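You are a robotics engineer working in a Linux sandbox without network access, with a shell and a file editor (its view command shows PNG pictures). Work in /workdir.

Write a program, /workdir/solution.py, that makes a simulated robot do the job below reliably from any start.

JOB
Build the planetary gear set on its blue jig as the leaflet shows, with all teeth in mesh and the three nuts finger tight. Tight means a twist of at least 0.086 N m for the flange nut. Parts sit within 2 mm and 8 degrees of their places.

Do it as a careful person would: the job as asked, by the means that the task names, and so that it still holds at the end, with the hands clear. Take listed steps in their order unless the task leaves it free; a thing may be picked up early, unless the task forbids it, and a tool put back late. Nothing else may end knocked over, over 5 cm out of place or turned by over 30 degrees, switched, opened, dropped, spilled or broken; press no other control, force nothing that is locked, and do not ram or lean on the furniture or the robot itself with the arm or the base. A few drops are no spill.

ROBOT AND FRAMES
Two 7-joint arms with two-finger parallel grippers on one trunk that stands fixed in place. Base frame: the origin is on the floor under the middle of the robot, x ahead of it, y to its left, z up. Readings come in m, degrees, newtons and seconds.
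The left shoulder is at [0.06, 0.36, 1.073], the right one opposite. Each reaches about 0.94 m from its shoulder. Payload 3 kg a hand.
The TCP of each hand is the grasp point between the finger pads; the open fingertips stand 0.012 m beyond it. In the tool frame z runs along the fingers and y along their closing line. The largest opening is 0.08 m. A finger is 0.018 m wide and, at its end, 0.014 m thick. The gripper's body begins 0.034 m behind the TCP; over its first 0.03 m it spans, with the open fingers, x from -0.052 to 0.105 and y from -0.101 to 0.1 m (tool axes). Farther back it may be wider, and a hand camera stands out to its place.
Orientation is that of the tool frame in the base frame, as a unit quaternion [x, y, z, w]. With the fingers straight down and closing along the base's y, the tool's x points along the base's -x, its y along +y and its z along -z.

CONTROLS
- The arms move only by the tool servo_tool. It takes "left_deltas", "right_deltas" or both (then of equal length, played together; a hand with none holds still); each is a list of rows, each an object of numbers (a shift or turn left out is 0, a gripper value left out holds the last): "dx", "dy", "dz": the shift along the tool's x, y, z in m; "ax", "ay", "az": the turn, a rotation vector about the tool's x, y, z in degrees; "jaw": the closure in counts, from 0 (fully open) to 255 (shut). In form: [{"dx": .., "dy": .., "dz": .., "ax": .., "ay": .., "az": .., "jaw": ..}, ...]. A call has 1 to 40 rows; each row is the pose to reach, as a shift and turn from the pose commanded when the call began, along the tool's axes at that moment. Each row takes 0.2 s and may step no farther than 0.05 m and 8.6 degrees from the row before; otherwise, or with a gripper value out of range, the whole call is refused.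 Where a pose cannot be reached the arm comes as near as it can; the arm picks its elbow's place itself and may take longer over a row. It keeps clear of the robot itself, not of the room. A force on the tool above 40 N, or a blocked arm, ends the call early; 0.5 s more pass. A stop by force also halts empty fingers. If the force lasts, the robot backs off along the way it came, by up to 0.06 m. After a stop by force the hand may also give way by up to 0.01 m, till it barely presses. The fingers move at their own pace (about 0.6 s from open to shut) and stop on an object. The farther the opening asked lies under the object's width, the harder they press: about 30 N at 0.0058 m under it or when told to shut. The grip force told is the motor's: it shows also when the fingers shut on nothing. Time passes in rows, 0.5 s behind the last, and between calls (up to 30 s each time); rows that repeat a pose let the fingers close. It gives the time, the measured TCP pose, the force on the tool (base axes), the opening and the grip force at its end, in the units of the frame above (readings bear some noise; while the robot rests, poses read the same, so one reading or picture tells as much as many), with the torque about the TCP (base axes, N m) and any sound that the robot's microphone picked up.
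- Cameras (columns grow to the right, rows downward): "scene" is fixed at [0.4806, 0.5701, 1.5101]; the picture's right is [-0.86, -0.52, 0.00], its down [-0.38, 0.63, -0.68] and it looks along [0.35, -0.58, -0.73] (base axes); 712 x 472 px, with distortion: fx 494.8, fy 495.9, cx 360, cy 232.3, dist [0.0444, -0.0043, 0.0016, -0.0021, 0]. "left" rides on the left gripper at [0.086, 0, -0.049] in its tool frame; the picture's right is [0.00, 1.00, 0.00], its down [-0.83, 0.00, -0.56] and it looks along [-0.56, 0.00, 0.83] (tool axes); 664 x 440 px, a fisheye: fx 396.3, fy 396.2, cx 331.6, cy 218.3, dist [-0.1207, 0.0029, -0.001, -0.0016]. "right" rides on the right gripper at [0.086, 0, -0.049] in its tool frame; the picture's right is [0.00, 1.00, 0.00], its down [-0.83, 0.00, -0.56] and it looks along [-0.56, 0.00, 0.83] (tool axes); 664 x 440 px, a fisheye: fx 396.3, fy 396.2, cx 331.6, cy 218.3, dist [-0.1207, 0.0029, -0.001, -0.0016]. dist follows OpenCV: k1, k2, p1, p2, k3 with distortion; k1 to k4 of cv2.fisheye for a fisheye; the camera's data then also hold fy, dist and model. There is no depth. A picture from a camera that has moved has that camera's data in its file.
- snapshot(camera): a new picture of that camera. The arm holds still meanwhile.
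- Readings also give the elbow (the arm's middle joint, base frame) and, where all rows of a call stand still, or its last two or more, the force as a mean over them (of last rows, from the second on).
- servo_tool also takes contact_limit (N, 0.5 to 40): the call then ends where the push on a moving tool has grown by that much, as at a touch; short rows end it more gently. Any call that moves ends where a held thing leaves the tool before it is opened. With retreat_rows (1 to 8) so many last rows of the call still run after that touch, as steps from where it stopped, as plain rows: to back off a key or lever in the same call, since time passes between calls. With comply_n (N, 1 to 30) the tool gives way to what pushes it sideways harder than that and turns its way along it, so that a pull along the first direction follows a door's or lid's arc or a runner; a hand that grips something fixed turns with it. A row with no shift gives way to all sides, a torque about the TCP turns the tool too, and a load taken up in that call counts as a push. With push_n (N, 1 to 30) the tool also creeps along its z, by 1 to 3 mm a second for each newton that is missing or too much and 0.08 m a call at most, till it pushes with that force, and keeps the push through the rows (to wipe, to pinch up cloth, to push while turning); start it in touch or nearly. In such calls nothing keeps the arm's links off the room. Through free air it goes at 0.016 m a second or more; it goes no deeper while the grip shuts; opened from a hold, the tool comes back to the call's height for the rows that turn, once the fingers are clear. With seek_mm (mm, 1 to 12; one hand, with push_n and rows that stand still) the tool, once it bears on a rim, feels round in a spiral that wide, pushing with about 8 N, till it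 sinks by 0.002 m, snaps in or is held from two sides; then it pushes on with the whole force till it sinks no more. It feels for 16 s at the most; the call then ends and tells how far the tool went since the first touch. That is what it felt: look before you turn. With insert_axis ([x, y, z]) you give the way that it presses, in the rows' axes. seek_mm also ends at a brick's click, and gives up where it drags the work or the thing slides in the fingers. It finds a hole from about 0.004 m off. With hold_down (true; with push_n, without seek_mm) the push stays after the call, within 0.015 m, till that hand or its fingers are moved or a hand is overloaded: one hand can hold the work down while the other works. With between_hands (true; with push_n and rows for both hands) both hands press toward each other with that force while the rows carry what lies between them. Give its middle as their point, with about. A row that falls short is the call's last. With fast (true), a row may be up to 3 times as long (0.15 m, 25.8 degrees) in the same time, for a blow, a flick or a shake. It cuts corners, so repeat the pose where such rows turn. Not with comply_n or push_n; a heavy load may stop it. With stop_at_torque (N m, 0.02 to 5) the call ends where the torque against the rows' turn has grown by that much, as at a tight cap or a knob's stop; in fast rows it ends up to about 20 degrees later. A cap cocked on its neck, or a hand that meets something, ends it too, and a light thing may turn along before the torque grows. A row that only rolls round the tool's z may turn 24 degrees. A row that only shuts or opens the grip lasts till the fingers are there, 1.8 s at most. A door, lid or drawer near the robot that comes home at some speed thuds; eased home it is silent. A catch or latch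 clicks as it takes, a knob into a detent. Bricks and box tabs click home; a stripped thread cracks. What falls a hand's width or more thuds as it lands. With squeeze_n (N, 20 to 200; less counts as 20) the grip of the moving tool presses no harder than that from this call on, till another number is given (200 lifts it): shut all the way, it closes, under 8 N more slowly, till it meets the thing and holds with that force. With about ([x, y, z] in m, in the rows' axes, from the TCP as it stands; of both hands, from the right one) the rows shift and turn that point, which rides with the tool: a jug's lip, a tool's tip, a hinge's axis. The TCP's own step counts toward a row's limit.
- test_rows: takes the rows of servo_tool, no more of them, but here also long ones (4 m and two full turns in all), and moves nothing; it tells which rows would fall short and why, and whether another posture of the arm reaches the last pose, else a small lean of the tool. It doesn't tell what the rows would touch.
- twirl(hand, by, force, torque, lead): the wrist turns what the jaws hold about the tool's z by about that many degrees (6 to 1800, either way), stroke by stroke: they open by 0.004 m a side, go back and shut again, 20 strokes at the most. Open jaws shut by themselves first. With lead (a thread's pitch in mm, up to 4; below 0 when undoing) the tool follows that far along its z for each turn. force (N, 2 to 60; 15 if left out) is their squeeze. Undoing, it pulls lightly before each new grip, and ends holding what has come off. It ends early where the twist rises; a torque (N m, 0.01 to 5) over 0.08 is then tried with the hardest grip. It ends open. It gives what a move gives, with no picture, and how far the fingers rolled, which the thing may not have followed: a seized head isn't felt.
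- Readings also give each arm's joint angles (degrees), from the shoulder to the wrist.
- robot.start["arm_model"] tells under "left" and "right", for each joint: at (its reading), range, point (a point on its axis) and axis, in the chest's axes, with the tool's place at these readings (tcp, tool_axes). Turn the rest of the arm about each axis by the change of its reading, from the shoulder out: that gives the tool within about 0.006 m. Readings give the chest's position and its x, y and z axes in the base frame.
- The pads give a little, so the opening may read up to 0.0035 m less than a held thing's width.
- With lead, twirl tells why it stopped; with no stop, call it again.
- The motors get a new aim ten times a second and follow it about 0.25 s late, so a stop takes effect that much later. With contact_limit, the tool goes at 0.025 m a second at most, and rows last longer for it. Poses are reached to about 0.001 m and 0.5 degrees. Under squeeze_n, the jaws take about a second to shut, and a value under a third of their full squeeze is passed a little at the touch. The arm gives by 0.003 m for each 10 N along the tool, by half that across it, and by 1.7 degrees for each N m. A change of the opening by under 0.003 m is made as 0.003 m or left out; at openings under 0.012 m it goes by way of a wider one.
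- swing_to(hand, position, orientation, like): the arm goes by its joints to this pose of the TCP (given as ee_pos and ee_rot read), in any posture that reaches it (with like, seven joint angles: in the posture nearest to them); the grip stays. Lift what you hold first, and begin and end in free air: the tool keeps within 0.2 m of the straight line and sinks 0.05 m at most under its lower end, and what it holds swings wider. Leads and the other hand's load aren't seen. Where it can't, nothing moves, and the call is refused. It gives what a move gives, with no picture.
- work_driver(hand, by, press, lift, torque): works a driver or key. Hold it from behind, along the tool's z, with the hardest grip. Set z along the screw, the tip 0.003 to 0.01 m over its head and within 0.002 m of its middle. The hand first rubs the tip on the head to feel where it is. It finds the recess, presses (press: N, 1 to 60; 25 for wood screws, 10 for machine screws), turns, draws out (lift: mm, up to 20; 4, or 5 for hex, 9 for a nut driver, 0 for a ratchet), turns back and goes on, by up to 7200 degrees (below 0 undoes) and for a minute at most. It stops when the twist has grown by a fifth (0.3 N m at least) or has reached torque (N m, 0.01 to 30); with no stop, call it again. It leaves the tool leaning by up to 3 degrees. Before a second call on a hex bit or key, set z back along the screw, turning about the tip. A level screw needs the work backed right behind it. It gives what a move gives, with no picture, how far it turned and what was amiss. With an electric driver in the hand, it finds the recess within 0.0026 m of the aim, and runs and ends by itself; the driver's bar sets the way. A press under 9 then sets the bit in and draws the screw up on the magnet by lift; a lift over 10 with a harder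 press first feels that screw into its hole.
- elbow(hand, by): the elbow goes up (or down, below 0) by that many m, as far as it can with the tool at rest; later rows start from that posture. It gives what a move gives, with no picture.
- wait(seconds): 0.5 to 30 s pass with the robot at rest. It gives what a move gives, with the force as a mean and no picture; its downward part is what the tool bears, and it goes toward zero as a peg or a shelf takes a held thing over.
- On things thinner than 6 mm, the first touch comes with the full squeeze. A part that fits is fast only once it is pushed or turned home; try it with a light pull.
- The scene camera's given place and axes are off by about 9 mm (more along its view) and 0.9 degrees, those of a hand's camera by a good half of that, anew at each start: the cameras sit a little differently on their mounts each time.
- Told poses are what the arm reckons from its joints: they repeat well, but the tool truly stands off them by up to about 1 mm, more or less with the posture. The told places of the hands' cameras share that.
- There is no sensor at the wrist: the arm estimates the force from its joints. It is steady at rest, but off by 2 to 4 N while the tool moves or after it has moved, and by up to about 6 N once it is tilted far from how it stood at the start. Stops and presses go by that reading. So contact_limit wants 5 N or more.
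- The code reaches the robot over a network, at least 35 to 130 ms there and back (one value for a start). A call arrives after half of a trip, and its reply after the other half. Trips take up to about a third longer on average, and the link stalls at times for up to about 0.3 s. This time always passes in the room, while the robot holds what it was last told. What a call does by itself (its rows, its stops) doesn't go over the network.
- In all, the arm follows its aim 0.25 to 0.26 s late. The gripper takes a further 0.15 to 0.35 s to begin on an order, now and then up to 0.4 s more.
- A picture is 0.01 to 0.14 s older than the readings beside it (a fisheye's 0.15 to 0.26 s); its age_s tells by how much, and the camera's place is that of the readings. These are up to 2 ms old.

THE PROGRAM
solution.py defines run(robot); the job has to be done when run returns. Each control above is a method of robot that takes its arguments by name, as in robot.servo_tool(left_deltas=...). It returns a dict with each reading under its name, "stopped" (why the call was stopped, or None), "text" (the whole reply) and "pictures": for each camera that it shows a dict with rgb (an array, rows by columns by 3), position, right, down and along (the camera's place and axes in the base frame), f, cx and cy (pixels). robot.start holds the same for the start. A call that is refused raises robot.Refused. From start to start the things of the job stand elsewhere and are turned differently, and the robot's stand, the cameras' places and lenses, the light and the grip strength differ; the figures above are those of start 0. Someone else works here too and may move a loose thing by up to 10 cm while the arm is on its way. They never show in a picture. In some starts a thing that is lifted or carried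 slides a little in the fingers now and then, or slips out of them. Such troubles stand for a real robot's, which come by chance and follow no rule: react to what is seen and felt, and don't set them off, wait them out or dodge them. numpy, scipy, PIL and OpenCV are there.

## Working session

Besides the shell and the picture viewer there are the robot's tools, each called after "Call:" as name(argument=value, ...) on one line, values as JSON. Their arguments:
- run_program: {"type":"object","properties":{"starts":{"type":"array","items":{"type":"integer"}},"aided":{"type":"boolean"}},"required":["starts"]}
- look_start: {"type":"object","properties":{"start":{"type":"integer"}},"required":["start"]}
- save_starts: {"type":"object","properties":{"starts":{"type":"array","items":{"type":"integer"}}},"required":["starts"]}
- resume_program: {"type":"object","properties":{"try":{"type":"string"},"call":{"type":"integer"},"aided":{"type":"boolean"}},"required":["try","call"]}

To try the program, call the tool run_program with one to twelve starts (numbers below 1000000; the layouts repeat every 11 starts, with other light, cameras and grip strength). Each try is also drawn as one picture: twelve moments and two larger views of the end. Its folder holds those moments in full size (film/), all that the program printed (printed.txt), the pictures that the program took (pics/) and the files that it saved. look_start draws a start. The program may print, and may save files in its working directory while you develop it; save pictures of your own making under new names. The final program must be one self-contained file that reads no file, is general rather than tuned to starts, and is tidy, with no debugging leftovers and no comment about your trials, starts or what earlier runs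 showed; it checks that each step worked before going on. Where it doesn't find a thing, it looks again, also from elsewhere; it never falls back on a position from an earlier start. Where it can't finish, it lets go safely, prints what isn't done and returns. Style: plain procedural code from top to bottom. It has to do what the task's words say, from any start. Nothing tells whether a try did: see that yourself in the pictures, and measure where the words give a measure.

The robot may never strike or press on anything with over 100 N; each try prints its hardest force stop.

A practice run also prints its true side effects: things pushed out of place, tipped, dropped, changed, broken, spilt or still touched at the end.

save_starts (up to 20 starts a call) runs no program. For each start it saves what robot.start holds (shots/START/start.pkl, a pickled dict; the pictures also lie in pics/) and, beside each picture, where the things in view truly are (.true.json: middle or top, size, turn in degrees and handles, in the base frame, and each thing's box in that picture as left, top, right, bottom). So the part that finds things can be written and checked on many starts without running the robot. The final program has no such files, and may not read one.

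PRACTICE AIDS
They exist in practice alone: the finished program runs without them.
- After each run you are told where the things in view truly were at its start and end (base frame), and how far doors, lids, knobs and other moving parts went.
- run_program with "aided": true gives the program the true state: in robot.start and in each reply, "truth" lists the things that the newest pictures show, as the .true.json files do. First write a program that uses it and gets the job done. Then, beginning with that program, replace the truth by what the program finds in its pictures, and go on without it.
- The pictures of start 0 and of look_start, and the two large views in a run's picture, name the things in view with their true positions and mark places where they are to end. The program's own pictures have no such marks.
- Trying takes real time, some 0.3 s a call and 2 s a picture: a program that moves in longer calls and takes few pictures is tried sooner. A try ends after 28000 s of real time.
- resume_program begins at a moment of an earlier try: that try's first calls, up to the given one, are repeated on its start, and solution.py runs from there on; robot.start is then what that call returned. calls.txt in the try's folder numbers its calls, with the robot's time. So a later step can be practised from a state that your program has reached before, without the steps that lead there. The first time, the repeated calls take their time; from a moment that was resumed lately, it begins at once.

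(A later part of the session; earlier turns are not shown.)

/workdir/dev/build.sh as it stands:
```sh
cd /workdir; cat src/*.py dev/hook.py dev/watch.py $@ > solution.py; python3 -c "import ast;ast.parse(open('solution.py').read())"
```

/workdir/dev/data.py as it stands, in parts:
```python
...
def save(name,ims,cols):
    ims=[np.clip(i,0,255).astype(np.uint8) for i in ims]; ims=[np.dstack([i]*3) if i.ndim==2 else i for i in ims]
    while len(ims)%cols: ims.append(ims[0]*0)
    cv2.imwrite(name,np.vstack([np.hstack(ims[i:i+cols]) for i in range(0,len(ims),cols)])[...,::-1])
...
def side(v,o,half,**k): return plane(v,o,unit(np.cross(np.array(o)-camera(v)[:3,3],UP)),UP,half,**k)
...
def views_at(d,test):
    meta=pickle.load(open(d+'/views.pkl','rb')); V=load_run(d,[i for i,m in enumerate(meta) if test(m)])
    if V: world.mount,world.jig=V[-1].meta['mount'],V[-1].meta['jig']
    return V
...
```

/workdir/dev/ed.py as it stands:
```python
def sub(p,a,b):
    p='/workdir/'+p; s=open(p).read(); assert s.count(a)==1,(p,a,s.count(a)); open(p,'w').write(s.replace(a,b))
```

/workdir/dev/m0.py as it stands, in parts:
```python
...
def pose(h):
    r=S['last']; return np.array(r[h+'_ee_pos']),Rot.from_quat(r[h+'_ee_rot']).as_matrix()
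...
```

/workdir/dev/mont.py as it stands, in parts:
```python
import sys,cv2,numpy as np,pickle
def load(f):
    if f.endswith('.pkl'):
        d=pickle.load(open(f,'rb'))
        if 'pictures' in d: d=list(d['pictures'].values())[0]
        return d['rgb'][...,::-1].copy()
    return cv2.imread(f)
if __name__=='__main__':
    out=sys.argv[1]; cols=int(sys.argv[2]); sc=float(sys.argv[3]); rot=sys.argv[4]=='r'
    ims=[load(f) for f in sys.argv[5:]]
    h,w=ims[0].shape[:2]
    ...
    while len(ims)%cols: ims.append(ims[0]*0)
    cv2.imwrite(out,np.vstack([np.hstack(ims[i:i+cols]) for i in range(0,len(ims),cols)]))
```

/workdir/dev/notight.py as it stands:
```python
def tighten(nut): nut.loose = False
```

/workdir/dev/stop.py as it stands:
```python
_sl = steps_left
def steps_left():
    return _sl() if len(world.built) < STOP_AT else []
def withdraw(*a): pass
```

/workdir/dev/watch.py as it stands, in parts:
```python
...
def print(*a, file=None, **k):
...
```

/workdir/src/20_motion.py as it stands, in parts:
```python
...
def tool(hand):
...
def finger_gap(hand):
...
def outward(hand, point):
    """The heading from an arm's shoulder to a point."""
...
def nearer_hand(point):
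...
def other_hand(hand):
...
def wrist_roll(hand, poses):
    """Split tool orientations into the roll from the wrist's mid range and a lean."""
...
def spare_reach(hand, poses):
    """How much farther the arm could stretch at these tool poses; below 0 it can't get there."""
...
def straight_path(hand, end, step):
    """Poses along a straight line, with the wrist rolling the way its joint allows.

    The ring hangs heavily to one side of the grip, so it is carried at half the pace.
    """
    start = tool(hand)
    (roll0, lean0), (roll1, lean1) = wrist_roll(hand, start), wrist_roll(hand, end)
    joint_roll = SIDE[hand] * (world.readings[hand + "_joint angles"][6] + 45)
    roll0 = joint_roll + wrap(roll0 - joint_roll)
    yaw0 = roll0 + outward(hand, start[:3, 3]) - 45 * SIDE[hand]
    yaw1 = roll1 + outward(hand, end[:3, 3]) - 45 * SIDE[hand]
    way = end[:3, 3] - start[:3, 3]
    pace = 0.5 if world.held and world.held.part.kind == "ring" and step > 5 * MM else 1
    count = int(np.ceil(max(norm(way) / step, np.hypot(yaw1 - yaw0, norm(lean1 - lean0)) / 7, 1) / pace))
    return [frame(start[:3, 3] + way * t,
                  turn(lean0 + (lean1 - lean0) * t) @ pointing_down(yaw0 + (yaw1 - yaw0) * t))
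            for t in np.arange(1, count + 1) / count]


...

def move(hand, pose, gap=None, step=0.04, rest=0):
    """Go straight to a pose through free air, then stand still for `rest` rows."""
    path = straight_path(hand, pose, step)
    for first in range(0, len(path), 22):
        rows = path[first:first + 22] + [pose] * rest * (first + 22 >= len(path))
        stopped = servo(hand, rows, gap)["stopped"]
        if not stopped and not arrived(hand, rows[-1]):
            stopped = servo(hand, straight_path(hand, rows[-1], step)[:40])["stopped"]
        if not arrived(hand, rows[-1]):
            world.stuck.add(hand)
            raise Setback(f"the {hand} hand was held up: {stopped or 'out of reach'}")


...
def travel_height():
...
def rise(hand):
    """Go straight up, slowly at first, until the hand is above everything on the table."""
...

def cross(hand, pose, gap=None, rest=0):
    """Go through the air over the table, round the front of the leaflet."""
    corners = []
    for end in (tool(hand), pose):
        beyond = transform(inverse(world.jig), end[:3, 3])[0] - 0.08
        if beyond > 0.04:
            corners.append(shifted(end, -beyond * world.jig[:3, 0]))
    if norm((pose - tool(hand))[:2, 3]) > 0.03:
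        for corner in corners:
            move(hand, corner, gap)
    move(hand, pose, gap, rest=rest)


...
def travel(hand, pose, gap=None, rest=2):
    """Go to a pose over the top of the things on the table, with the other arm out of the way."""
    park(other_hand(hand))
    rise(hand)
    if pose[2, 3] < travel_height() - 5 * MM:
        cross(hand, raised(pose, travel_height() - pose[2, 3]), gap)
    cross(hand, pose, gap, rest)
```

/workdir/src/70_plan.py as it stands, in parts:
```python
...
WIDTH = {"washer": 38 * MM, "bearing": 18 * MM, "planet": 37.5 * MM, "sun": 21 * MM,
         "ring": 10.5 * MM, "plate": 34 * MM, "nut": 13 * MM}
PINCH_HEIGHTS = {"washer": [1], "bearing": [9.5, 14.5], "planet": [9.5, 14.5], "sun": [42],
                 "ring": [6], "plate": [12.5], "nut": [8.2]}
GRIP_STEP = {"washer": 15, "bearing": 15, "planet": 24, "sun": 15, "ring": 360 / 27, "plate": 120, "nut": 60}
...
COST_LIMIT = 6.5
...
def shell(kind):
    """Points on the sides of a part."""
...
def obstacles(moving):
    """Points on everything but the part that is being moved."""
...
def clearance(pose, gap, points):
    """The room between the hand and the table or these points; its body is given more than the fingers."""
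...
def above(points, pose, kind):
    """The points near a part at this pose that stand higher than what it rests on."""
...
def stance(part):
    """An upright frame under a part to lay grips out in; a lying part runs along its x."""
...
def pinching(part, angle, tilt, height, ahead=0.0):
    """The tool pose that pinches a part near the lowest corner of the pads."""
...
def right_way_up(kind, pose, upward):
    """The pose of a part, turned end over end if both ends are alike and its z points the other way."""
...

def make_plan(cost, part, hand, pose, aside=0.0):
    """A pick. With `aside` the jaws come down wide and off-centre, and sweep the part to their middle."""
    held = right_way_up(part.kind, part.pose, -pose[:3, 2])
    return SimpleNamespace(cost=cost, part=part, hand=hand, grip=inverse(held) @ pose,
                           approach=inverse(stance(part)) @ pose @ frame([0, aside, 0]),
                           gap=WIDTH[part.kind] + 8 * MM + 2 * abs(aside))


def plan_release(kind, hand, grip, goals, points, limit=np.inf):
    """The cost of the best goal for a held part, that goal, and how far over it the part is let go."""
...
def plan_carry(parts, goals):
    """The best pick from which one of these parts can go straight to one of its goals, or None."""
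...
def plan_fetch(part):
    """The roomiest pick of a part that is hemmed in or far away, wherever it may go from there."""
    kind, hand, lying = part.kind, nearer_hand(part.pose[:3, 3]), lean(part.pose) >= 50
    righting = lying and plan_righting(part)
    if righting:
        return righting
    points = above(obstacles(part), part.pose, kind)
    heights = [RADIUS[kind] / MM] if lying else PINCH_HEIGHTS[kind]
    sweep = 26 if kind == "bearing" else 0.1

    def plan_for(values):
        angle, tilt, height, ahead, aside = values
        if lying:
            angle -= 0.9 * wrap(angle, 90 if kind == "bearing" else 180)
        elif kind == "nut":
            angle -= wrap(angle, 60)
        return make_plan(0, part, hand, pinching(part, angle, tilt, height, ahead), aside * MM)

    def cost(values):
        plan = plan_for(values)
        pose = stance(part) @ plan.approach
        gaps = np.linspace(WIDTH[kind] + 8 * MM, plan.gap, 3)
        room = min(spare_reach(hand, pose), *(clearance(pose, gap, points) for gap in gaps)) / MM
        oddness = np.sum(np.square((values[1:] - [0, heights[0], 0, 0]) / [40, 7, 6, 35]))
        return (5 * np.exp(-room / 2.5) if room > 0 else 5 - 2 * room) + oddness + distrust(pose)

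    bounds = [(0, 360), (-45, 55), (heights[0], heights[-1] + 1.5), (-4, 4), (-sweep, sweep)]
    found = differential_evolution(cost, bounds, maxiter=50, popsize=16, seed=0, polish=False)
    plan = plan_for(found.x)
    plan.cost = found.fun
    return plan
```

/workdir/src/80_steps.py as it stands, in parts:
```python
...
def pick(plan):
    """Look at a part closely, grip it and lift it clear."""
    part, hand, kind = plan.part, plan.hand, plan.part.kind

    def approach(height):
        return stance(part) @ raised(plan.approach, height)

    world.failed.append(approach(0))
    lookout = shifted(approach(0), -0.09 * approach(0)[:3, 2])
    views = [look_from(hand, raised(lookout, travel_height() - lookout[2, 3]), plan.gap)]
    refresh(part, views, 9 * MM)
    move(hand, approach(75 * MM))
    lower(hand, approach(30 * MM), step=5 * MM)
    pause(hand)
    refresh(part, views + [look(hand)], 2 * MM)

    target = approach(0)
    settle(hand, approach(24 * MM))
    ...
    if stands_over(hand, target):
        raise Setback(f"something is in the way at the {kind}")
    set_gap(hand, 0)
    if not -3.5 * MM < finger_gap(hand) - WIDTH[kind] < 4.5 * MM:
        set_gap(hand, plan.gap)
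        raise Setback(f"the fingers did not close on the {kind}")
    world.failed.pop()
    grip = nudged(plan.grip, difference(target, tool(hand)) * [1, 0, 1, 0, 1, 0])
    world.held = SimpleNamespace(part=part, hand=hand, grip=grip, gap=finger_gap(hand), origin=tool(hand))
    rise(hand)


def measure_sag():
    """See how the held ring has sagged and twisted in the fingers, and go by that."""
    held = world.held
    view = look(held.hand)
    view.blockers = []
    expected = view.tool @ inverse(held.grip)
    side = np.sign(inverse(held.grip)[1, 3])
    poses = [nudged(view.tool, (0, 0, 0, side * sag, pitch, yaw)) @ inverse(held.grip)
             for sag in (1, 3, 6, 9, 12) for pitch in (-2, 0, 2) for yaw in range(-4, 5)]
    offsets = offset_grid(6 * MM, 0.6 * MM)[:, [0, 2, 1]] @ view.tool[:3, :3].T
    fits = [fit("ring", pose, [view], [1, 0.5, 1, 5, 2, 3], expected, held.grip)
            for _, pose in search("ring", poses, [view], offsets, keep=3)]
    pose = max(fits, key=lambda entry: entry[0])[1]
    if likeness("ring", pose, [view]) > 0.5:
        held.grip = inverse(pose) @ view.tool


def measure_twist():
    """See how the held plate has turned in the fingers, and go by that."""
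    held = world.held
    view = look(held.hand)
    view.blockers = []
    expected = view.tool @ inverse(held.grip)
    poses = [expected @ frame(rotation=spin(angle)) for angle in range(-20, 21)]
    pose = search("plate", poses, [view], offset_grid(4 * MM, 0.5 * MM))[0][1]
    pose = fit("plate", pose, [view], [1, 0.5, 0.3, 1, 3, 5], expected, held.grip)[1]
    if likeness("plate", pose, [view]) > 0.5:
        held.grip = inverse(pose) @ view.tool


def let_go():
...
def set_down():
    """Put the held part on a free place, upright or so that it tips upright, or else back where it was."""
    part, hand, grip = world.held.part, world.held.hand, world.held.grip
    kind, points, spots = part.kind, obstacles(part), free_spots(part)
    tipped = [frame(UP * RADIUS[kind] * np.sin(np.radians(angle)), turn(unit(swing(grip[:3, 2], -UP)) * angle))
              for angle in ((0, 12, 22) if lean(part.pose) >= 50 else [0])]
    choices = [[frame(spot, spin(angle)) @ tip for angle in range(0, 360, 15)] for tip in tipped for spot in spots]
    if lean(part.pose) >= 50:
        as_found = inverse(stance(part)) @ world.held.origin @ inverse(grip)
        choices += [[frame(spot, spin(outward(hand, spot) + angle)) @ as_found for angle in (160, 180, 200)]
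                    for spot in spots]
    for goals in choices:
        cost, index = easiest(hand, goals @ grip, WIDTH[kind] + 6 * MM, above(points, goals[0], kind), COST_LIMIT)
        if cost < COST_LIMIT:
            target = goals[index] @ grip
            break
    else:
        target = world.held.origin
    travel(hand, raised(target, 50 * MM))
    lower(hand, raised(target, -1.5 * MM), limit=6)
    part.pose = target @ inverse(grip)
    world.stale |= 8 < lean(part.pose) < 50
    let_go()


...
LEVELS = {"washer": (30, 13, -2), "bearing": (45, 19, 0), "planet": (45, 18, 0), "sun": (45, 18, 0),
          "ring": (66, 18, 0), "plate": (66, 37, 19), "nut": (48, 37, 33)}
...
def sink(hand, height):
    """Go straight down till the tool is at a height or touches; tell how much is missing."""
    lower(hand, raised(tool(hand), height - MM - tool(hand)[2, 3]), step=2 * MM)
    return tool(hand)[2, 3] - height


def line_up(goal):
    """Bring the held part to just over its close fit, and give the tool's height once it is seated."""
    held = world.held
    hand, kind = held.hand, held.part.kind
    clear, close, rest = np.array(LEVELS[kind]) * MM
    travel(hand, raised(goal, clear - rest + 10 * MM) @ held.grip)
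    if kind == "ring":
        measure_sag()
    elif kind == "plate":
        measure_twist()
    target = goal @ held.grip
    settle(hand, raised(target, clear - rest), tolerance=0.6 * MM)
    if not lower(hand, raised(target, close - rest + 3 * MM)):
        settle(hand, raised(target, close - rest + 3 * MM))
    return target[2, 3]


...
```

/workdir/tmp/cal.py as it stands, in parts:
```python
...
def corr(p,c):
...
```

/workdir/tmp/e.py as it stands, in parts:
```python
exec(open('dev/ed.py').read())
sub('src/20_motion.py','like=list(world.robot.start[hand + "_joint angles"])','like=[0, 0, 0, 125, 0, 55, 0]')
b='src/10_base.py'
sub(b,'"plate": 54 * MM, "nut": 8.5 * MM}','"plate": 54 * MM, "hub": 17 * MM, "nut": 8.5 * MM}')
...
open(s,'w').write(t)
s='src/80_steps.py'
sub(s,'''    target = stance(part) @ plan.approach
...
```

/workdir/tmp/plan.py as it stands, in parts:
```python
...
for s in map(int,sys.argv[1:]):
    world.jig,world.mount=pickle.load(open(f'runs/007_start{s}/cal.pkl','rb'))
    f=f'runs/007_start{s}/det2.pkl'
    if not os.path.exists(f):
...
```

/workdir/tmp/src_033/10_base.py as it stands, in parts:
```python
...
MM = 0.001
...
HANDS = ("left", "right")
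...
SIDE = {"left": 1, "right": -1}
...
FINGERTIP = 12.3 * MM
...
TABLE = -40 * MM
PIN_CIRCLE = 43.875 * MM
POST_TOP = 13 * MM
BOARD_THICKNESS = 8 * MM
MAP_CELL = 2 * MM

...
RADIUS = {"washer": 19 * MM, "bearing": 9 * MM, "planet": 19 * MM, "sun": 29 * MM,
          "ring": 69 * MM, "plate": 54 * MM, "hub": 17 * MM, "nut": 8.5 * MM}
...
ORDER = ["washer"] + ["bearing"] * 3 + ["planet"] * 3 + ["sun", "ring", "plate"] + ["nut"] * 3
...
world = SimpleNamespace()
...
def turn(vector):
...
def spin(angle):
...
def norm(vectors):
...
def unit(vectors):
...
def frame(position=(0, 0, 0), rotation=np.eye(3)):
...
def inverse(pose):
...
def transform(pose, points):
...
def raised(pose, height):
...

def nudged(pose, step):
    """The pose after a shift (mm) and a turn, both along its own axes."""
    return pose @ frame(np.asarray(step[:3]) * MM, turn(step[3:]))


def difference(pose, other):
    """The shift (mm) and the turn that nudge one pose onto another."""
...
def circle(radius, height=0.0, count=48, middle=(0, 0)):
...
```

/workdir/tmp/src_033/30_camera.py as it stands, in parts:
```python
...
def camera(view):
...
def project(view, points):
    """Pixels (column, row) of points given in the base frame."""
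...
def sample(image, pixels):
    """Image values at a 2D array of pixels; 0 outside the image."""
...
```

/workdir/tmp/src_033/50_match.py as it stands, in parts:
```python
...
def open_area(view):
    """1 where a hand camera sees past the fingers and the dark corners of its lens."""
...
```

```bash
cd /workdir
python3 dev/mont.py tmp/a.png 2 0.8 n $(ls runs/043_start92/film/* | tail -3 | head -1) $(ls runs/043_start95/film/* | tail -3 | head -1) ; ls runs/043_start92/film | tr '\n' ' '
awk '$1>=95 && $1<=200 {printf "%s:%.1f%s ", $1, $2-p, ($4=="snapshot"?"S":""); } {p=$2}' runs/043_start95/calls.txt; echo; echo; grep snapshot runs/043_start92/calls.txt | awk '$1>70 && $1<240 {printf "%s ",$1}'
```

```text
00_0s.png 01_19s.png 02_42s.png 03_80s.png 04_105s.png 05_146s.png 06_188s.png 07_236s.png 08_328s.png 09_541s.png 10_684s.png 11_833s.png 95:2.0 96:1.4 97:1.6 98:1.8 99:1.0 100:1.9 101:1.5 102:1.2 103:2.4 104:0.1S 105:0.1S 106:1.9 107:3.6 108:5.0 109:0.1S 110:1.0 111:2.6 112:0.8 113:0.1S 114:1.1 115:1.0 116:1.0 117:2.6 118:1.4 119:1.4 120:1.5 121:0.8 122:5.0 123:0.1S 124:1.8 125:0.1S 126:1.6 127:0.1S 128:1.8 129:0.2S 130:1.6 131:0.1S 132:1.8 133:0.1S 134:1.8 135:0.1S 136:1.8 137:0.1S 138:1.7 139:0.1S 140:3.7 141:3.2 142:0.0S 143:1.9 144:0.1S 145:1.4 146:0.1S 147:1.8 148:0.1S 149:1.7 150:0.1S 151:1.8 152:0.1S 153:1.8 154:0.1S 155:1.8 156:0.1S 157:1.9 158:0.1S 159:20.5 160:0.1S 161:3.2 162:0.1S 163:3.3 164:0.1S 165:5.7 166:0.1S 167:3.2 168:0.1S 169:3.3 170:0.1S 171:3.7 172:4.1 173:0.1S 174:3.1 175:0.0S 176:3.1 177:0.1S 178:5.7 179:1.2 180:0.1S 181:3.0 182:0.1S 183:3.2 184:0.1S 185:18.9 186:3.5 187:0.2S 188:1.0 189:2.6 190:0.8 191:0.1S 192:1.1 193:1.0 194:2.6 195:1.4 196:1.4 197:1.6 198:2.5 199:1.2 200:1.6 

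71 73 75 77 79 82 86 103 104 109 113 131 136 140 161 167 171 176 178 180 182 184 186 188 190 192 195 197 199 201 203 205 207 209 211 213 215 217 219 221 223 225 227 229 232 234 236 238 
```

View /workdir/tmp/a.png

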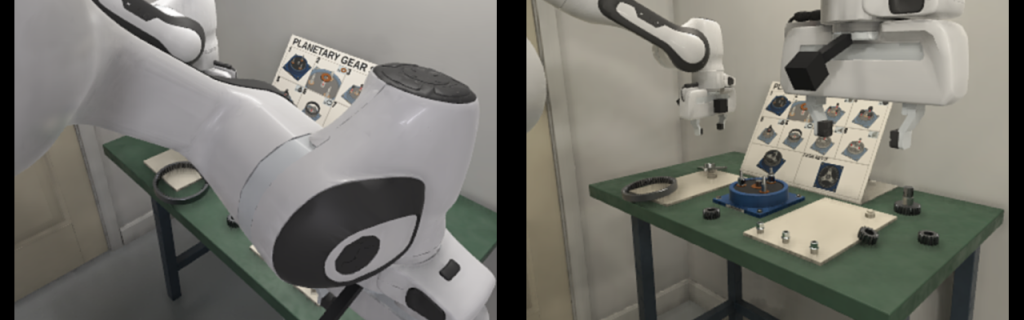

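```bash
cd /workdir; cat > tmp/corr.py <<'E'
exec(open('dev/data.py').read())
world.jig,world.mount=pickle.load(open('runs/007_start15/cal.pkl','rb')); world.table,world.loose=pickle.load(open('runs/007_start15/det2.pkl','rb')); world.built=[]; world.failed=[]
p=min([q for q in world.loose if q.kind=='bearing'],key=lambda q:norm(q.pose[:2,3]-[.869,.074]))
print('leaflet',np.array(world.table.leaflet)*1000)
for xy in [(.876,-.009),(.869,.074),(.87,.04),(.87,-.025)][int(sys.argv[1])::2]:
    p.pose=frame([*xy,.74]); pts=above(obstacles(p),p.pose,'bearing'); hand=nearer_hand(p.pose[:3,3])
    def pose_for(v):
        a,t,h,ah,s,cant=v
        return nudged(pinching(p,a,t,h,ah),[0,0,0,cant,0,0])@frame([0,s*MM,0]),.026+2*abs(s)*MM
    def cost(v):
        P,g=pose_for(v); return -min(spare_reach(hand,P),clearance(P,g,pts))/MM
    o=outward(hand,p.pose[:3,3])
    for name,b in (('as now',[(o-90,o+90),(0,55),(9.5,16),(-4,4),(-26,26),(0,.01)]),('cant',[(o-90,o+90),(0,55),(9.5,19),(-8,8),(-26,26),(-25,25)]),('camera under',[(o+90,o+270),(-55,0),(9.5,19),(-8,8),(-26,26),(-25,25)])):
        r=differential_evolution(cost,b,maxiter=90,popsize=16,seed=0,polish=False); print(xy,hand,name,'room %.1f'%-r.fun,r.x)
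E
export OMP_NUM_THREADS=1; python3 tmp/corr.py 0 > tmp/o1 2>&1 & python3 tmp/corr.py 1 > tmp/o2 2>&1; wait; cat tmp/o1 tmp/o2
```

```text
leaflet [ 142. -212.  214.]
(0.876, -0.009) right as now room -67.0 [-63.    0.   15.6  -3.6 -26.    0. ]
(0.876, -0.009) right cant room -6.4 [-45.7   0.1  19.   -7.9 -26.  -24.9]
(0.876, -0.009) right camera under room -6.4 [134.5  -0.   19.    8.   26.   24.9]
(0.87, 0.04) left as now room -49.6 [-105.6    0.    15.9   -3.8  -26.     0. ]
(0.87, 0.04) left cant room -2.9 [45.   0.  17.1 -2.5 24.  20.1]
(0.87, 0.04) left camera under room -2.9 [227.8  -0.9  17.7  -2.7 -22.3 -21.5]
leaflet [ 142. -212.  214.]
(0.869, 0.074) left as now room -37.1 [-106.4    0.3   15.6   -4.   -26.     0. ]
(0.869, 0.074) left cant room 6.3 [45.3  2.2 19.  -8.  25.9 17.9]
(0.869, 0.074) left camera under room 5.5 [229.9  -3.   19.    4.7 -25.1 -17.6]
(0.87, -0.025) right as now room -55.4 [-63.6   0.3  16.   -4.  -25.9   0. ]
(0.87, -0.025) right cant room -1.7 [-45.5   1.2  19.   -5.1 -25.4 -22.6]
(0.87, -0.025) right camera under room -1.1 [128.   -0.   19.   -3.4  25.9  22.1]
```

```bash
cd /workdir; python3 - <<'E'
s=open('tmp/corr.py').read()
a=s.index("    for name,b in"); b=s.index("        r=differential")
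s=s[:a]+"""    for name,b in (('as now',[(0,360),(-45,55),(9.5,16),(-4,4),(-26,26),(0,.01)]),('cant15',[(0,360),(-45,55),(9.5,16),(-4,4),(-26,26),(-15,15)]),('cant25',[(0,360),(-45,55),(9.5,16),(-4,4),(-26,26),(-25,25)]),('wide+',[(o+90,o+270),(0,55),(9.5,19),(-8,8),(-26,26),(-25,25)]),('wide-',[(o-90,o+90),(-45,0),(9.5,19),(-8,8),(-26,26),(-25,25)])):
"""+s[b:]
open('tmp/corr.py','w').write(s)
E
export OMP_NUM_THREADS=1; python3 tmp/corr.py 0 > tmp/o1 2>&1 & python3 tmp/corr.py 1 > tmp/o2 2>&1; wait; cat tmp/o1 tmp/o2
```

```text
leaflet [ 142. -212.  214.]
(0.876, -0.009) right as now room -8.4 [185.5  28.5  16.    3.9  25.9   0. ]
(0.876, -0.009) right cant15 room -7.5 [ 17.5 -31.9  16.   -3.8 -18.2  -7.2]
(0.876, -0.009) right cant25 room -5.0 [185.1  32.2  16.    2.1  25.7  19. ]
(0.876, -0.009) right wide+ room -4.0 [185.3  33.8  19.    1.1  25.9  19.9]
(0.876, -0.009) right wide- room -5.0 [ 57.6 -33.8  18.8  -7.8  25.5  -4.1]
(0.87, 0.04) left as now room -3.6 [179.3  22.   16.    3.9 -26.    0. ]
(0.87, 0.04) left cant15 room -3.1 [208.5  14.   16.    3.7 -25.6 -11.8]
(0.87, 0.04) left cant25 room -2.9 [227.9   4.9  15.6  -3.9 -25.8 -17.8]
(0.87, 0.04) left wide+ room -0.9 [188.6  20.9  19.    7.9 -25.8  -1.4]
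(0.87, 0.04) left wide- room -3.7 [-56.1 -32.7  16.2  -8.  -26.    6.7]
leaflet [ 142. -212.  214.]
(0.869, 0.074) left as now room -0.1 [183.2  24.9  15.6  -3.  -26.    0. ]
(0.869, 0.074) left cant15 room 2.7 [235.4  -0.3  15.6   4.  -26.  -15. ]
(0.869, 0.074) left cant25 room 5.1 [356.7 -20.4  15.9  -1.5  21.9  11.9]
(0.869, 0.074) left wide+ room 2.3 [176.7  21.7  19.    5.   25.7 -25. ]
(0.869, 0.074) left wide- room 6.1 [ -3.9 -22.2  19.    1.6  22.8  12. ]
(0.87, -0.025) right as now room -7.0 [222.3  45.3  15.8   1.4  19.1   0. ]
(0.87, -0.025) right cant15 room -1.6 [183.9  28.5  16.   -1.3  23.8  15. ]
(0.87, -0.025) right cant25 room -1.4 [183.7  29.7  16.   -3.3  22.1  17. ]
(0.87, -0.025) right wide+ room -0.7 [181.3  32.1  18.9  -4.4  24.1  18.7]
(0.87, -0.025) right wide- room -2.5 [-52.5  -0.4  17.9  -3.5 -25.9 -20.1]
```

```bash
cd /workdir; cat > tmp/peg.py <<'E'
exec(open('dev/data.py').read())
V=views_at('runs/033_start66',lambda m:240<m['call']<280 and m['name'] in HANDS)
ims=[]
def lowview(V,o):
    ok=[v for v in V if sample(open_area(v),project(v,np.array(o)+circle(.025,count=8))[None]).min()>0 and norm(camera(v)[:3,3]-o)<.34]
    return min(ok,key=lambda v:unit(camera(v)[:3,3]-o)[2])
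o=np.array([.825,-.164,.760]); ims.append(side(lowview(V,o),o,30,n=330,grid=10))
V=views_at('runs/028_start46',lambda m:m['name'] in HANDS and len(m['built'])>=10)
for o in ([.615,-.029,.76],[.615,-.095,.76],[.615,-.161,.76]):
    try: o=np.array(o); ims.append(side(lowview([v for v in V if len(v.meta['built'])>=12],o),o,30,n=330,grid=10))
    except ValueError: pass
save('tmp/a.png',ims,len(ims))
E
python3 tmp/peg.py
```

```text
(no output)
```

View /workdir/tmp/a.png

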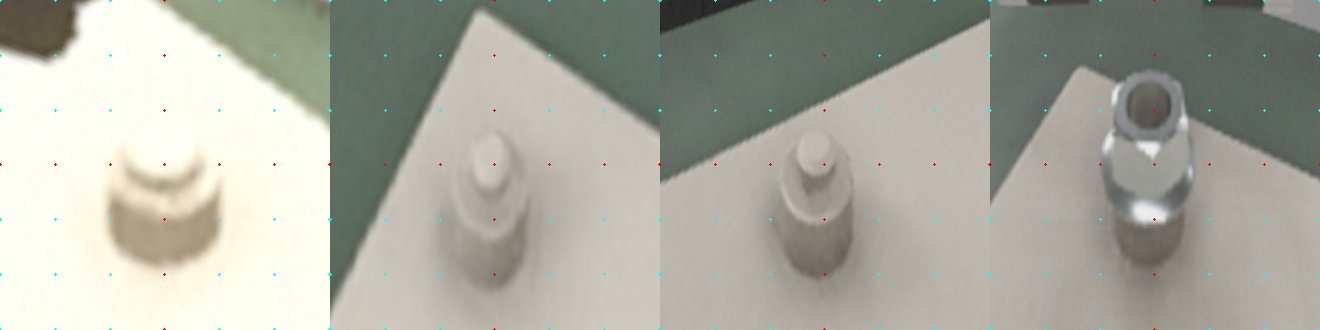

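```bash
cd /workdir; rm -rf tmp/src_043; cp -r src tmp/src_043; python3 - <<'E'
exec(open('dev/ed.py').read())
sub('src/20_motion.py','''def move(hand, pose, gap=None, step=0.04, rest=0):
    """Go straight to a pose through free air, then stand still for `rest` rows."""
    path = straight_path(hand, pose, step)
    for first in range(0, len(path), 22):
        rows = path[first:first + 22] + [pose] * rest * (first + 22 >= len(path))
''','''def move(hand, pose, gap=None, step=0.04, rest=0):
    follow(hand, straight_path(hand, pose, step), gap, step, rest)


def follow(hand, path, gap=None, step=0.02, rest=0):
    """Go along a path through free air, then stand still for `rest` rows."""
    for first in range(0, len(path), 22):
        rows = path[first:first + 22] + path[-1:] * rest * (first + 22 >= len(path))
''')
sub('src/20_motion.py','''def cross(hand, pose, gap=None, rest=0):
    """Go through the air over the table, round the front of the leaflet."""
    corners = []
''','''def detour(hand, pose):
    """The corners that lead round the front of the leaflet on the way to a pose."""
    corners = []
''')
sub('src/20_motion.py','''    if norm((pose - tool(hand))[:2, 3]) > 0.03:
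        for corner in corners:
            move(hand, corner, gap)
    move(hand, pose, gap, rest=rest)
''','''    return corners if norm((pose - tool(hand))[:2, 3]) > 0.03 else []


def cross(hand, pose, gap=None, rest=0):
    for corner in detour(hand, pose):
        move(hand, corner, gap)
    move(hand, pose, gap, rest=rest)
''')
sub('src/80_steps.py','''gap=finger_gap(hand), origin=tool(hand))
    rise(hand)
''','''gap=finger_gap(hand), origin=tool(hand))
    move(hand, raised(tool(hand), 21 * MM), step=7 * MM)


def clear_height(pose, points):
    """The lowest height of the tool at which the hand and its load pass safely over what is below."""
    held = world.held
    load = transform(pose @ inverse(held.grip), shell(held.part.kind))
    middle = load.mean(0)
    below = points[norm((points - middle)[:, :2]) < norm((load - middle)[:, :2]).max() + 20 * MM]
    top = below[:, 2].max(initial=world.jig[2, 3] + TABLE + PEG_TOP)
    lowest = pose[2, 3] + top + 13 * MM + 0.35 * RADIUS[held.part.kind] - load[:, 2].min()
    for height in np.arange(lowest, travel_height(), 5 * MM):
        lifted = at_height(pose, height)
        if clearance(lifted, held.gap, points) > 12 * MM and spare_reach(held.hand, lifted) > 2 * MM:
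            return height
    return travel_height()


def carry(pose):
    """Take the held part to a pose gently and no higher than need be, so that it can't fall far."""
    hand, points, step = world.held.hand, obstacles(world.held.part), 0.02
    park(other_hand(hand))
    for end in detour(hand, pose) + [pose]:
        path = [tool(hand)] + straight_path(hand, end, step)
        needed = ndimage.maximum_filter1d([clear_height(station, points) for station in path], 3)
        needed[0], needed[-1] = max(needed[0], path[0][2, 3]), max(needed[-1], end[2, 3])
        stations = np.arange(len(path))
        heights = (needed - step * abs(stations - stations[:, None])).max(1)
        if heights[0] > path[0][2, 3] + 2 * MM:
            move(hand, at_height(path[0], heights[0]), step=7 * MM)
        follow(hand, list(map(at_height, path, heights))[1:])
    move(hand, pose, step=step, rest=2)
''')
sub('src/80_steps.py','''    travel(hand, raised(target, 50 * MM))
''','''    carry(raised(target, 30 * MM))
''')
sub('src/80_steps.py','''    travel(hand, raised(goal, clear - rest + 10 * MM) @ held.grip)
''','''    carry(raised(goal, clear - rest + 10 * MM) @ held.grip)
''')
sub('src/80_steps.py','''raised(lookout, travel_height() - lookout[2, 3])''','''at_height(lookout, travel_height())''')
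sub('src/80_steps.py','''raised(tool(hand), height - MM - tool(hand)[2, 3])''','''at_height(tool(hand), height - MM)''')
sub('src/20_motion.py','''raised(pose, travel_height() - pose[2, 3])''','''at_height(pose, travel_height())''')
sub('src/10_base.py','''def nudged(pose, step):''','''def at_height(pose, height):
    return raised(pose, height - pose[2, 3])


def nudged(pose, step):''')
sub('src/10_base.py','''BOARD_THICKNESS = 8 * MM
''','''
# On the table.
BOARD_THICKNESS = 8 * MM
PEG_TOP = 23 * MM
''')
E
cat > tmp/carry.py <<'E'
exec(open('dev/data.py').read())
def seat_of(k,i): return world.jig@frame(rotation=spin(120*i))@frame([PIN_CIRCLE*(ORDER.count(k)==3),0,LEVELS[k][2]*MM])
def put(h,P): world.readings={h+'_ee_pos':P[:3,3],h+'_ee_rot':Rotation.from_matrix(P[:3,:3]).as_quat(),h+'_joint angles':[0]*6+[SIDE[h]*wrist_roll(h,P)[0]-45]}
def servo(h,poses,gap=None,**o): rows.extend(poses); put(h,poses[-1]); return {'stopped':None}
park=lambda h:None
for s in map(int,sys.argv[1:]):
    world.jig,world.mount=pickle.load(open(f'runs/007_start{s}/cal.pkl','rb'))
    world.table,world.loose=pickle.load(open(f'runs/007_start{s}/det2.pkl','rb')); world.built=[]; world.failed=[]; R=[]
    for k in ORDER:
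        seat=seat_of(k,sum(p.kind==k for p in world.built)); ps=[p for p in world.loose if p.kind==k]
        goals=[seat @ frame(rotation=spin(a)) for a in np.arange(0,359,15 if k=='nut' else GRIP_STEP[k])]
        b=plan_carry(ps,goals) or min(map(plan_fetch,ps),key=lambda x:x.cost); p=b.part; pts=obstacles(p)
        c,goal,_=plan_release(k,b.hand,b.grip,goals,above(pts,seat,k))
        if c<COST_LIMIT:
            P=raised(stance(p)@b.approach,.021); put(b.hand,P); rows=[P]; world.held=SimpleNamespace(part=p,hand=b.hand,grip=b.grip,gap=WIDTH[k]); t=time.time()
            carry(raised(goal,(LEVELS[k][0]-LEVELS[k][2]+10)*MM)@b.grip); t=time.time()-t; T=cKDTree(pts)
            mv=[r for r in rows if norm((r-P)[:2,3])>.002]; loads=[transform(r@inverse(b.grip),shell(k)) for r in mv]
            R.append([min(clearance(r,WIDTH[k],pts) for r in mv)*1000,min(T.query(l)[0].min() for l in loads)*1000,np.median([l[:,2].min()-.74 for l in loads])*1000,max(norm(difference(a,c)[:3]) for a,c in zip(rows,rows[1:])),max(norm(difference(a,c)[3:]) for a,c in zip(rows,rows[1:])),t])
        world.held=None; world.loose=[q for q in world.loose if q is not p]; p.pose=seat; world.built.append(p)
    R=np.array(R); print(s%11,'min hand %.0f(%s) load %.0f | max row %.0f mm %.1f deg, %.1f s | median height'%(R[:,0].min(),R[:,0].argmin(),R[:,1].min(),*R[:,3:].max(0)),R[:,2].round().astype(int))
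E
bash dev/par.sh tmp/carry.py
```

```text
0 min hand 6(0) load 16 | max row 28 mm 7.1 deg, 0.2 s | median height [ 80  93  93  93  95  55  95  63 116 129  98  89  50]
1 min hand 7(0) load 16 | max row 28 mm 6.7 deg, 0.2 s | median height [ 77  93  93  93  96  56  43  46 116 109  98  74  70]
2 min hand 6(0) load 17 | max row 28 mm 6.7 deg, 0.1 s | median height [ 80  92  47  89  97  95  48  97 114 116  96  82  40]
3 min hand 7(0) load 16 | max row 28 mm 6.9 deg, 0.2 s | median height [ 77  84  52  80  97  95  86  97 115 116  94  74  71]
4 min hand 7(0) load 17 | max row 28 mm 6.9 deg, 0.2 s | median height [ 77  93  56  93  97  95  95  46 116 112  98  74  77]
5 min hand 7(0) load 16 | max row 28 mm 7.4 deg, 0.2 s | median height [ 77  93  92  93  96  57  77  89  96 116  98  74  70]
6 min hand 5(7) load 16 | max row 28 mm 7.0 deg, 0.2 s | median height [ 77  46  93  93  49  97  95  66 116 130  72  79  86]
7 min hand 7(0) load 16 | max row 28 mm 6.5 deg, 0.2 s | median height [ 77  93  56  73  96  50  49  46 115  99  98  84  44]
8 min hand 7(0) load 16 | max row 28 mm 6.7 deg, 0.2 s | median height [ 77  79  93  93  97  95  50  97 114 113  98  74  61]
9 min hand 6(0) load 16 | max row 28 mm 6.6 deg, 0.2 s | median height [ 86  93  93  95  81  86  99 116 128  94  82  39]
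10 min hand 13(9) load 16 | max row 28 mm 6.9 deg, 0.2 s | median height [ 93  93  93  97  96  43  47  95 116  93  72  85]
```

```bash
cd /workdir; python3 - <<'E'
exec(open('dev/ed.py').read())
sub('src/80_steps.py','needed - step * abs(','needed - 1.5 * step * abs(')
s=open('tmp/corr.py').read()
s=s.replace("nudged(pinching(p,a,t,h,ah),[0,0,0,cant,0,0])@frame([0,s*MM,0])","nudged(nudged(pinching(p,a,t,h,ah),[0,s,7.5,cant,0,0]),[0,0,-7.5,0,0,0])")
s=s.replace("return -min(spare_reach(hand,P),clearance(P,g,pts))/MM","""tips=transform(P,[[[x*MM,side*(g/2+y*MM),FINGERTIP] for x in(-9,9)] for side,y in((-np.sign(v[4]),0),(1,14),(-1,14))])[...,2].min(1)-.74
        return -min(spare_reach(hand,P),clearance(P,g,pts))/MM+3000*(max(0,tips[0]-.015)+max(0,.001-tips.min()))""")
s=s.replace("('cant15',[(0,360),(-45,55),(9.5,16),(-4,4),(-26,26),(-15,15)]),","('high',[(0,360),(-45,55),(9.5,19),(-8,8),(-26,26),(0,.01)]),")
open('tmp/corr.py','w').write(s)
E
export OMP_NUM_THREADS=1; python3 tmp/corr.py 0 > tmp/o1 2>&1 & python3 tmp/corr.py 1 > tmp/o2 2>&1; wait; cat tmp/o1 tmp/o2 | grep -v leaflet
```

```text
(0.876, -0.009) right as now room -8.4 [185.6  28.5  16.    3.9  25.9   0. ]
(0.876, -0.009) right high room -5.8 [178.3  27.6  19.    8.   26.    0. ]
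(0.876, -0.009) right cant25 room -4.6 [190.2  30.3  16.    2.3  25.9   9.7]
(0.876, -0.009) right wide+ room -4.1 [183.9  26.2  19.    8.   25.8   5.4]
(0.876, -0.009) right wide- room -5.0 [ 16.2 -29.2  18.6  -7.2 -25.8  -3.4]
(0.87, 0.04) left as now room -3.6 [179.1  22.   16.    4.  -25.9   0. ]
(0.87, 0.04) left high room -1.1 [188.8  21.8  19.    7.2 -26.    0. ]
(0.87, 0.04) left cant25 room -1.1 [205.2  16.7  15.8   2.5 -25.9  -9.1]
(0.87, 0.04) left wide+ room 0.2 [199.4  19.   18.6   8.  -25.9  -5.1]
(0.87, 0.04) left wide- room -2.6 [-15.1 -28.2  16.3   5.   26.    9.7]
(0.869, 0.074) left as now room 0.1 [180.9  23.3  15.9  -0.4 -26.    0. ]
(0.869, 0.074) left high room 2.2 [181.1  27.1  19.   -6.8 -26.    0. ]
(0.869, 0.074) left cant25 room 2.3 [158.5  37.   16.    4.  -24.8 -10.8]
(0.869, 0.074) left wide+ room 3.7 [157.   33.8  16.8   7.5 -24.2 -10.1]
(0.869, 0.074) left wide- room 6.2 [ -3.7 -21.1  16.2   1.2  22.1  10.2]
(0.87, -0.025) right as now room -7.0 [222.5  45.2  15.9   1.2  17.5   0. ]
(0.87, -0.025) right high room -2.6 [172.2  23.6  19.    8.   26.    0. ]
(0.87, -0.025) right cant25 room -4.6 [ 54.7 -29.3  15.8  -3.7  25.9  -4.5]
(0.87, -0.025) right wide+ room -0.4 [178.1  21.6  18.9   8.   26.    5. ]
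(0.87, -0.025) right wide- room -5.0 [ 17.4 -25.1  16.8  -7.7  -6.3 -16.5]
```

```bash
cd /workdir; cp src/70_plan.py tmp/70_plan_nocant.py; python3 - <<'E'
exec(open('dev/ed.py').read())
sub('src/70_plan.py','''def make_plan(cost, part, hand, pose, aside=0.0):
    """A pick. With `aside` the jaws come down wide and off-centre, and sweep the part to their middle."""
    held = right_way_up(part.kind, part.pose, -pose[:3, 2])
''','''def make_plan(cost, part, hand, pose, aside=0.0, cant=0.0):
    """A pick. With `aside` the jaws come down wide and off-centre, and sweep the part to their middle.

    With `cant` the side of the hand that is over the part is held higher.
    """
    held = right_way_up(part.kind, part.pose, -pose[:3, 2])
    off_centre = frame([0, aside, 0], turn([cant * np.sign(aside), 0, 0]))
''')
sub('src/70_plan.py','@ pose @ frame([0, aside, 0]),','@ pose @ off_centre,')
sub('src/70_plan.py','ahead, aside = values','ahead, aside, cant = values')
sub('src/70_plan.py','height, ahead), aside * MM)','height, ahead), aside * MM, cant)')
sub('src/70_plan.py','[0, heights[0], 0, 0]) / [40, 7, 6, 35]','[0, heights[0], 0, 0, 0]) / [40, 7, 6, 35, 10]')
sub('src/70_plan.py','''    found = differential_evolution(cost, bounds, maxiter=50, popsize=16, seed=0, polish=False)
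''','''    for cant in (0, 9):
        found = differential_evolution(cost, bounds + [(0, cant)], maxiter=60, popsize=16, seed=0, polish=False)
        if found.fun < 1.5 * COST_LIMIT or kind != "bearing" or lying:
            break
''')
s=open('tmp/corr.py').read(); s=s[:s.index('    def pose_for')]+"""    t=time.time(); b=plan_fetch(p); P=stance(p)@b.approach; print(xy,b.hand,'cost %.1f room %.1f spare %.1f cant %.1f %.0fs'%(b.cost,clearance(P,b.gap,pts)*1000,spare_reach(b.hand,P)*1000,np.degrees(np.arcsin(P[2,1])),time.time()-t))
"""
open('tmp/corr2.py','w').write(s)
E
export OMP_NUM_THREADS=1; python3 tmp/corr2.py 0 > tmp/o1 2>&1 & python3 tmp/corr2.py 1 > tmp/o2 2>&1; wait; cat tmp/o1 tmp/o2 | grep -v leaflet
(cat dev/stop.py; echo "STOP_AT = 4") > tmp/stop4.py; bash dev/build.sh dev/notight.py tmp/stop4.py
```

```text
(0.876, -0.009) right cost 18.1 room -5.1 spare -5.1 cant -7.6 79s
(0.87, 0.04) left cost 11.3 room -1.9 spare -1.9 cant 8.1 84s
(0.869, 0.074) left cost 5.6 room 0.9 spare 0.9 cant 0.0 36s
(0.87, -0.025) right cost 11.0 room -1.7 spare 0.1 cant -8.0 81s
```

Call:
run_program(starts=[92], aided=true)

```text
start 92: the program ran to its end; ended at 345 s after 205 calls; force stops 0; side effects: none; picture: runs/044_start92/film.png
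truly, at the start (base frame, m): bronze thrust washer middle [0.833, -0.247, 0.759], turned -90.0 degrees; needle bearing middle [0.869, 0.074, 0.749], turned 158.0 degrees; planet gear middle [0.623, -0.021, 0.749], turned -126.0 degrees; needle bearing middle [0.628, 0.054, 0.749], turned -80.0 degrees; planet gear middle [0.679, -0.142, 0.757], turned 60.0 degrees; needle bearing middle [0.815, -0.332, 0.749], turned -76.0 degrees; planet gear middle [0.745, -0.229, 0.757], turned 44.0 degrees; sun gear middle [0.93, -0.305, 0.769], turned 22.0 degrees; ring gear middle [0.61, 0.164, 0.755], turned 83.0 degrees; three-armed plate middle [0.803, 0.289, 0.756], turned -107.0 degrees; flange nut middle [0.615, -0.129, 0.763], turned -90.0 degrees; flange nut middle [0.615, -0.195, 0.763], turned -90.0 degrees; flange nut middle [0.615, -0.261, 0.763], turned -90.0 degrees; parts board middle [0.727, 0.231, 0.751], turned -91.0 degrees; parts board middle [0.735, -0.195, 0.751], turned -90.0 degrees
truly, at the end (base frame, m): bronze thrust washer middle [0.76, 0.015, 0.779], turned -44.0 degrees; needle bearing middle [0.738, -0.023, 0.789], turned -162.0 degrees; planet gear middle [0.623, -0.021, 0.749], turned -126.0 degrees; needle bearing middle [0.804, 0.015, 0.789], turned -110.0 degrees; planet gear middle [0.679, -0.142, 0.757], turned 60.0 degrees; needle bearing middle [0.738, 0.053, 0.789], turned 14.0 degrees; planet gear middle [0.745, -0.229, 0.757], turned 44.0 degrees; sun gear middle [0.93, -0.305, 0.769], turned 22.0 degrees; ring gear middle [0.61, 0.164, 0.755], turned 83.0 degrees; three-armed plate middle [0.803, 0.289, 0.756], turned -107.0 degrees; flange nut middle [0.615, -0.129, 0.763], turned -90.0 degrees; flange nut middle [0.615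, -0.195, 0.763], turned -90.0 degrees; flange nut middle [0.615, -0.261, 0.763], turned -90.0 degrees; parts board middle [0.727, 0.231, 0.751], turned -91.0 degrees
The gear set is built and its nuts are tight.
```

```bash
cd /workdir; cp tmp/solution_043.py solution.py; grep -v " seat " runs/044_start92/log.txt | sed -E 's/ +/ /g' | cut -c1-130
```

```text
42|68 jig [760. 15.1 779.8] -0.04
79|110 survey 13 of 13 min 0.90
79|110 PICK washer right tilt -8 cost 0.69 gap 46 at [ 833.3 -246.3 758. ] lean 0
94|139 got [-0.4 -0.5 -0.1] gap 36.40 N 41.80
101|150 in [-0.1 0.1 -0.9] up 7
105|154 PICK bearing left tilt 15 cost 1.03 gap 26 at [627.8 53.8 740.2] lean 0
120|180 got [ 0.1 -0.3 -0.3] gap 16.90 N 41.40
130|195 in [-0.1 -0.2 0.2] up 0
133|199 PICK bearing right tilt 8 cost 0.69 gap 26 at [ 815.7 -331.8 739.5] lean 0
150|225 got [-0.5 0.1 0.8] gap 17.10 N 41.90
164|250 seek it sank and bears again, or is held from two
164|250 in [-0.4 0.4 0.4] up 0
167|254 PICK bearing left tilt 24 cost 6.42 gap 78 at [869. 73.8 739.6] lean 0
185|313 got [-0.7 0. 0. ] gap 16.70 N 42.00
200|336 seek it sank and bears again, or is held from two 
200|336 in [-1. -0.9 -0.4] up 0
205|345 !! The gear set is built and its nuts are tight.
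205|345 END built 4 left 0 real 288
```

```bash
cd /workdir; python3 - <<'E'
exec(open('dev/ed.py').read())
sub('src/70_plan.py','''    heights = [RADIUS[kind] / MM] if lying else PINCH_HEIGHTS[kind]
''','''    points, close = (points[norm(points - part.pose[:3, 3]) < radius] for radius in (0.2, 0.08))
    heights = [RADIUS[kind] / MM] if lying else PINCH_HEIGHTS[kind]
''')
sub('src/70_plan.py','''        gaps = np.linspace(WIDTH[kind] + 8 * MM, plan.gap, 3)
        room = min(spare_reach(hand, pose), *(clearance(pose, gap, points) for gap in gaps)) / MM
''','''        closing = [clearance(pose, gap, close) for gap in np.arange(WIDTH[kind] + 8 * MM, plan.gap - MM, 26 * MM)]
        room = min(spare_reach(hand, pose), clearance(pose, plan.gap, points), *closing) / MM
''')
E
export OMP_NUM_THREADS=1; python3 tmp/corr2.py 0 > tmp/o1 2>&1 & python3 tmp/corr2.py 1 > tmp/o2 2>&1; wait; cat tmp/o1 tmp/o2 | grep -v leaflet
echo /workdir/runs/044_start92/cp_167.pkl > tmp/resume.txt; bash dev/build.sh dev/notight.py tmp/stop4.py
```

```text
(0.876, -0.009) right cost 18.1 room -5.1 spare -5.1 cant -7.6 33s
(0.87, 0.04) left cost 11.0 room -1.6 spare -1.6 cant 8.5 42s
(0.869, 0.074) left cost 5.6 room 0.9 spare 0.9 cant 0.0 17s
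(0.87, -0.025) right cost 11.0 room -1.7 spare 0.1 cant -8.0 36s
```

Call:
resume_program(try="043_start92", call=176, aided=true)

```text
start 92: the program ran to its end; ended at 554 s after 129 calls; force stops 0; side effects: none; picture: runs/045_start92/film.png
truly, at the start (base frame, m): bronze thrust washer middle [0.833, -0.247, 0.759], turned -90.0 degrees; needle bearing middle [0.869, 0.074, 0.749], turned 158.0 degrees; planet gear middle [0.623, -0.021, 0.749], turned -126.0 degrees; needle bearing middle [0.628, 0.054, 0.749], turned -80.0 degrees; planet gear middle [0.679, -0.142, 0.757], turned 60.0 degrees; needle bearing middle [0.815, -0.332, 0.749], turned -76.0 degrees; planet gear middle [0.745, -0.229, 0.757], turned 44.0 degrees; sun gear middle [0.93, -0.305, 0.769], turned 22.0 degrees; ring gear middle [0.61, 0.164, 0.755], turned 83.0 degrees; three-armed plate middle [0.803, 0.289, 0.756], turned -107.0 degrees; flange nut middle [0.615, -0.129, 0.763], turned -90.0 degrees; flange nut middle [0.615, -0.195, 0.763], turned -90.0 degrees; flange nut middle [0.615, -0.261, 0.763], turned -90.0 degrees; parts board middle [0.727, 0.231, 0.751], turned -91.0 degrees; parts board middle [0.735, -0.195, 0.751], turned -90.0 degrees
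truly, at the end (base frame, m): bronze thrust washer middle [0.76, 0.015, 0.779], turned -59.0 degrees; needle bearing middle [0.738, -0.023, 0.789], turned -138.0 degrees; planet gear middle [0.623, -0.021, 0.749], turned -126.0 degrees; needle bearing middle [0.804, 0.015, 0.789], turned -108.0 degrees; planet gear middle [0.679, -0.142, 0.757], turned 60.0 degrees; needle bearing middle [0.738, 0.053, 0.789], turned 15.0 degrees; planet gear middle [0.745, -0.229, 0.757], turned 44.0 degrees; sun gear middle [0.93, -0.305, 0.769], turned 22.0 degrees; ring gear middle [0.61, 0.164, 0.755], turned 83.0 degrees; three-armed plate middle [0.803, 0.289, 0.756], turned -107.0 degrees; flange nut middle [0.615, -0.129, 0.763], turned -90.0 degrees; flange nut middle [0.615, -0.195, 0.763], turned -90.0 degrees; flange nut middle [0.615, -0.261, 0.763], turned -90.0 degrees; parts board middle [0.727, 0.231, 0.751], turned -91.0 degrees
Setback: the bearing is no longer where it was.
Setback: something is in the way at the bearing.
The gear set is built and its nuts are tight.
```

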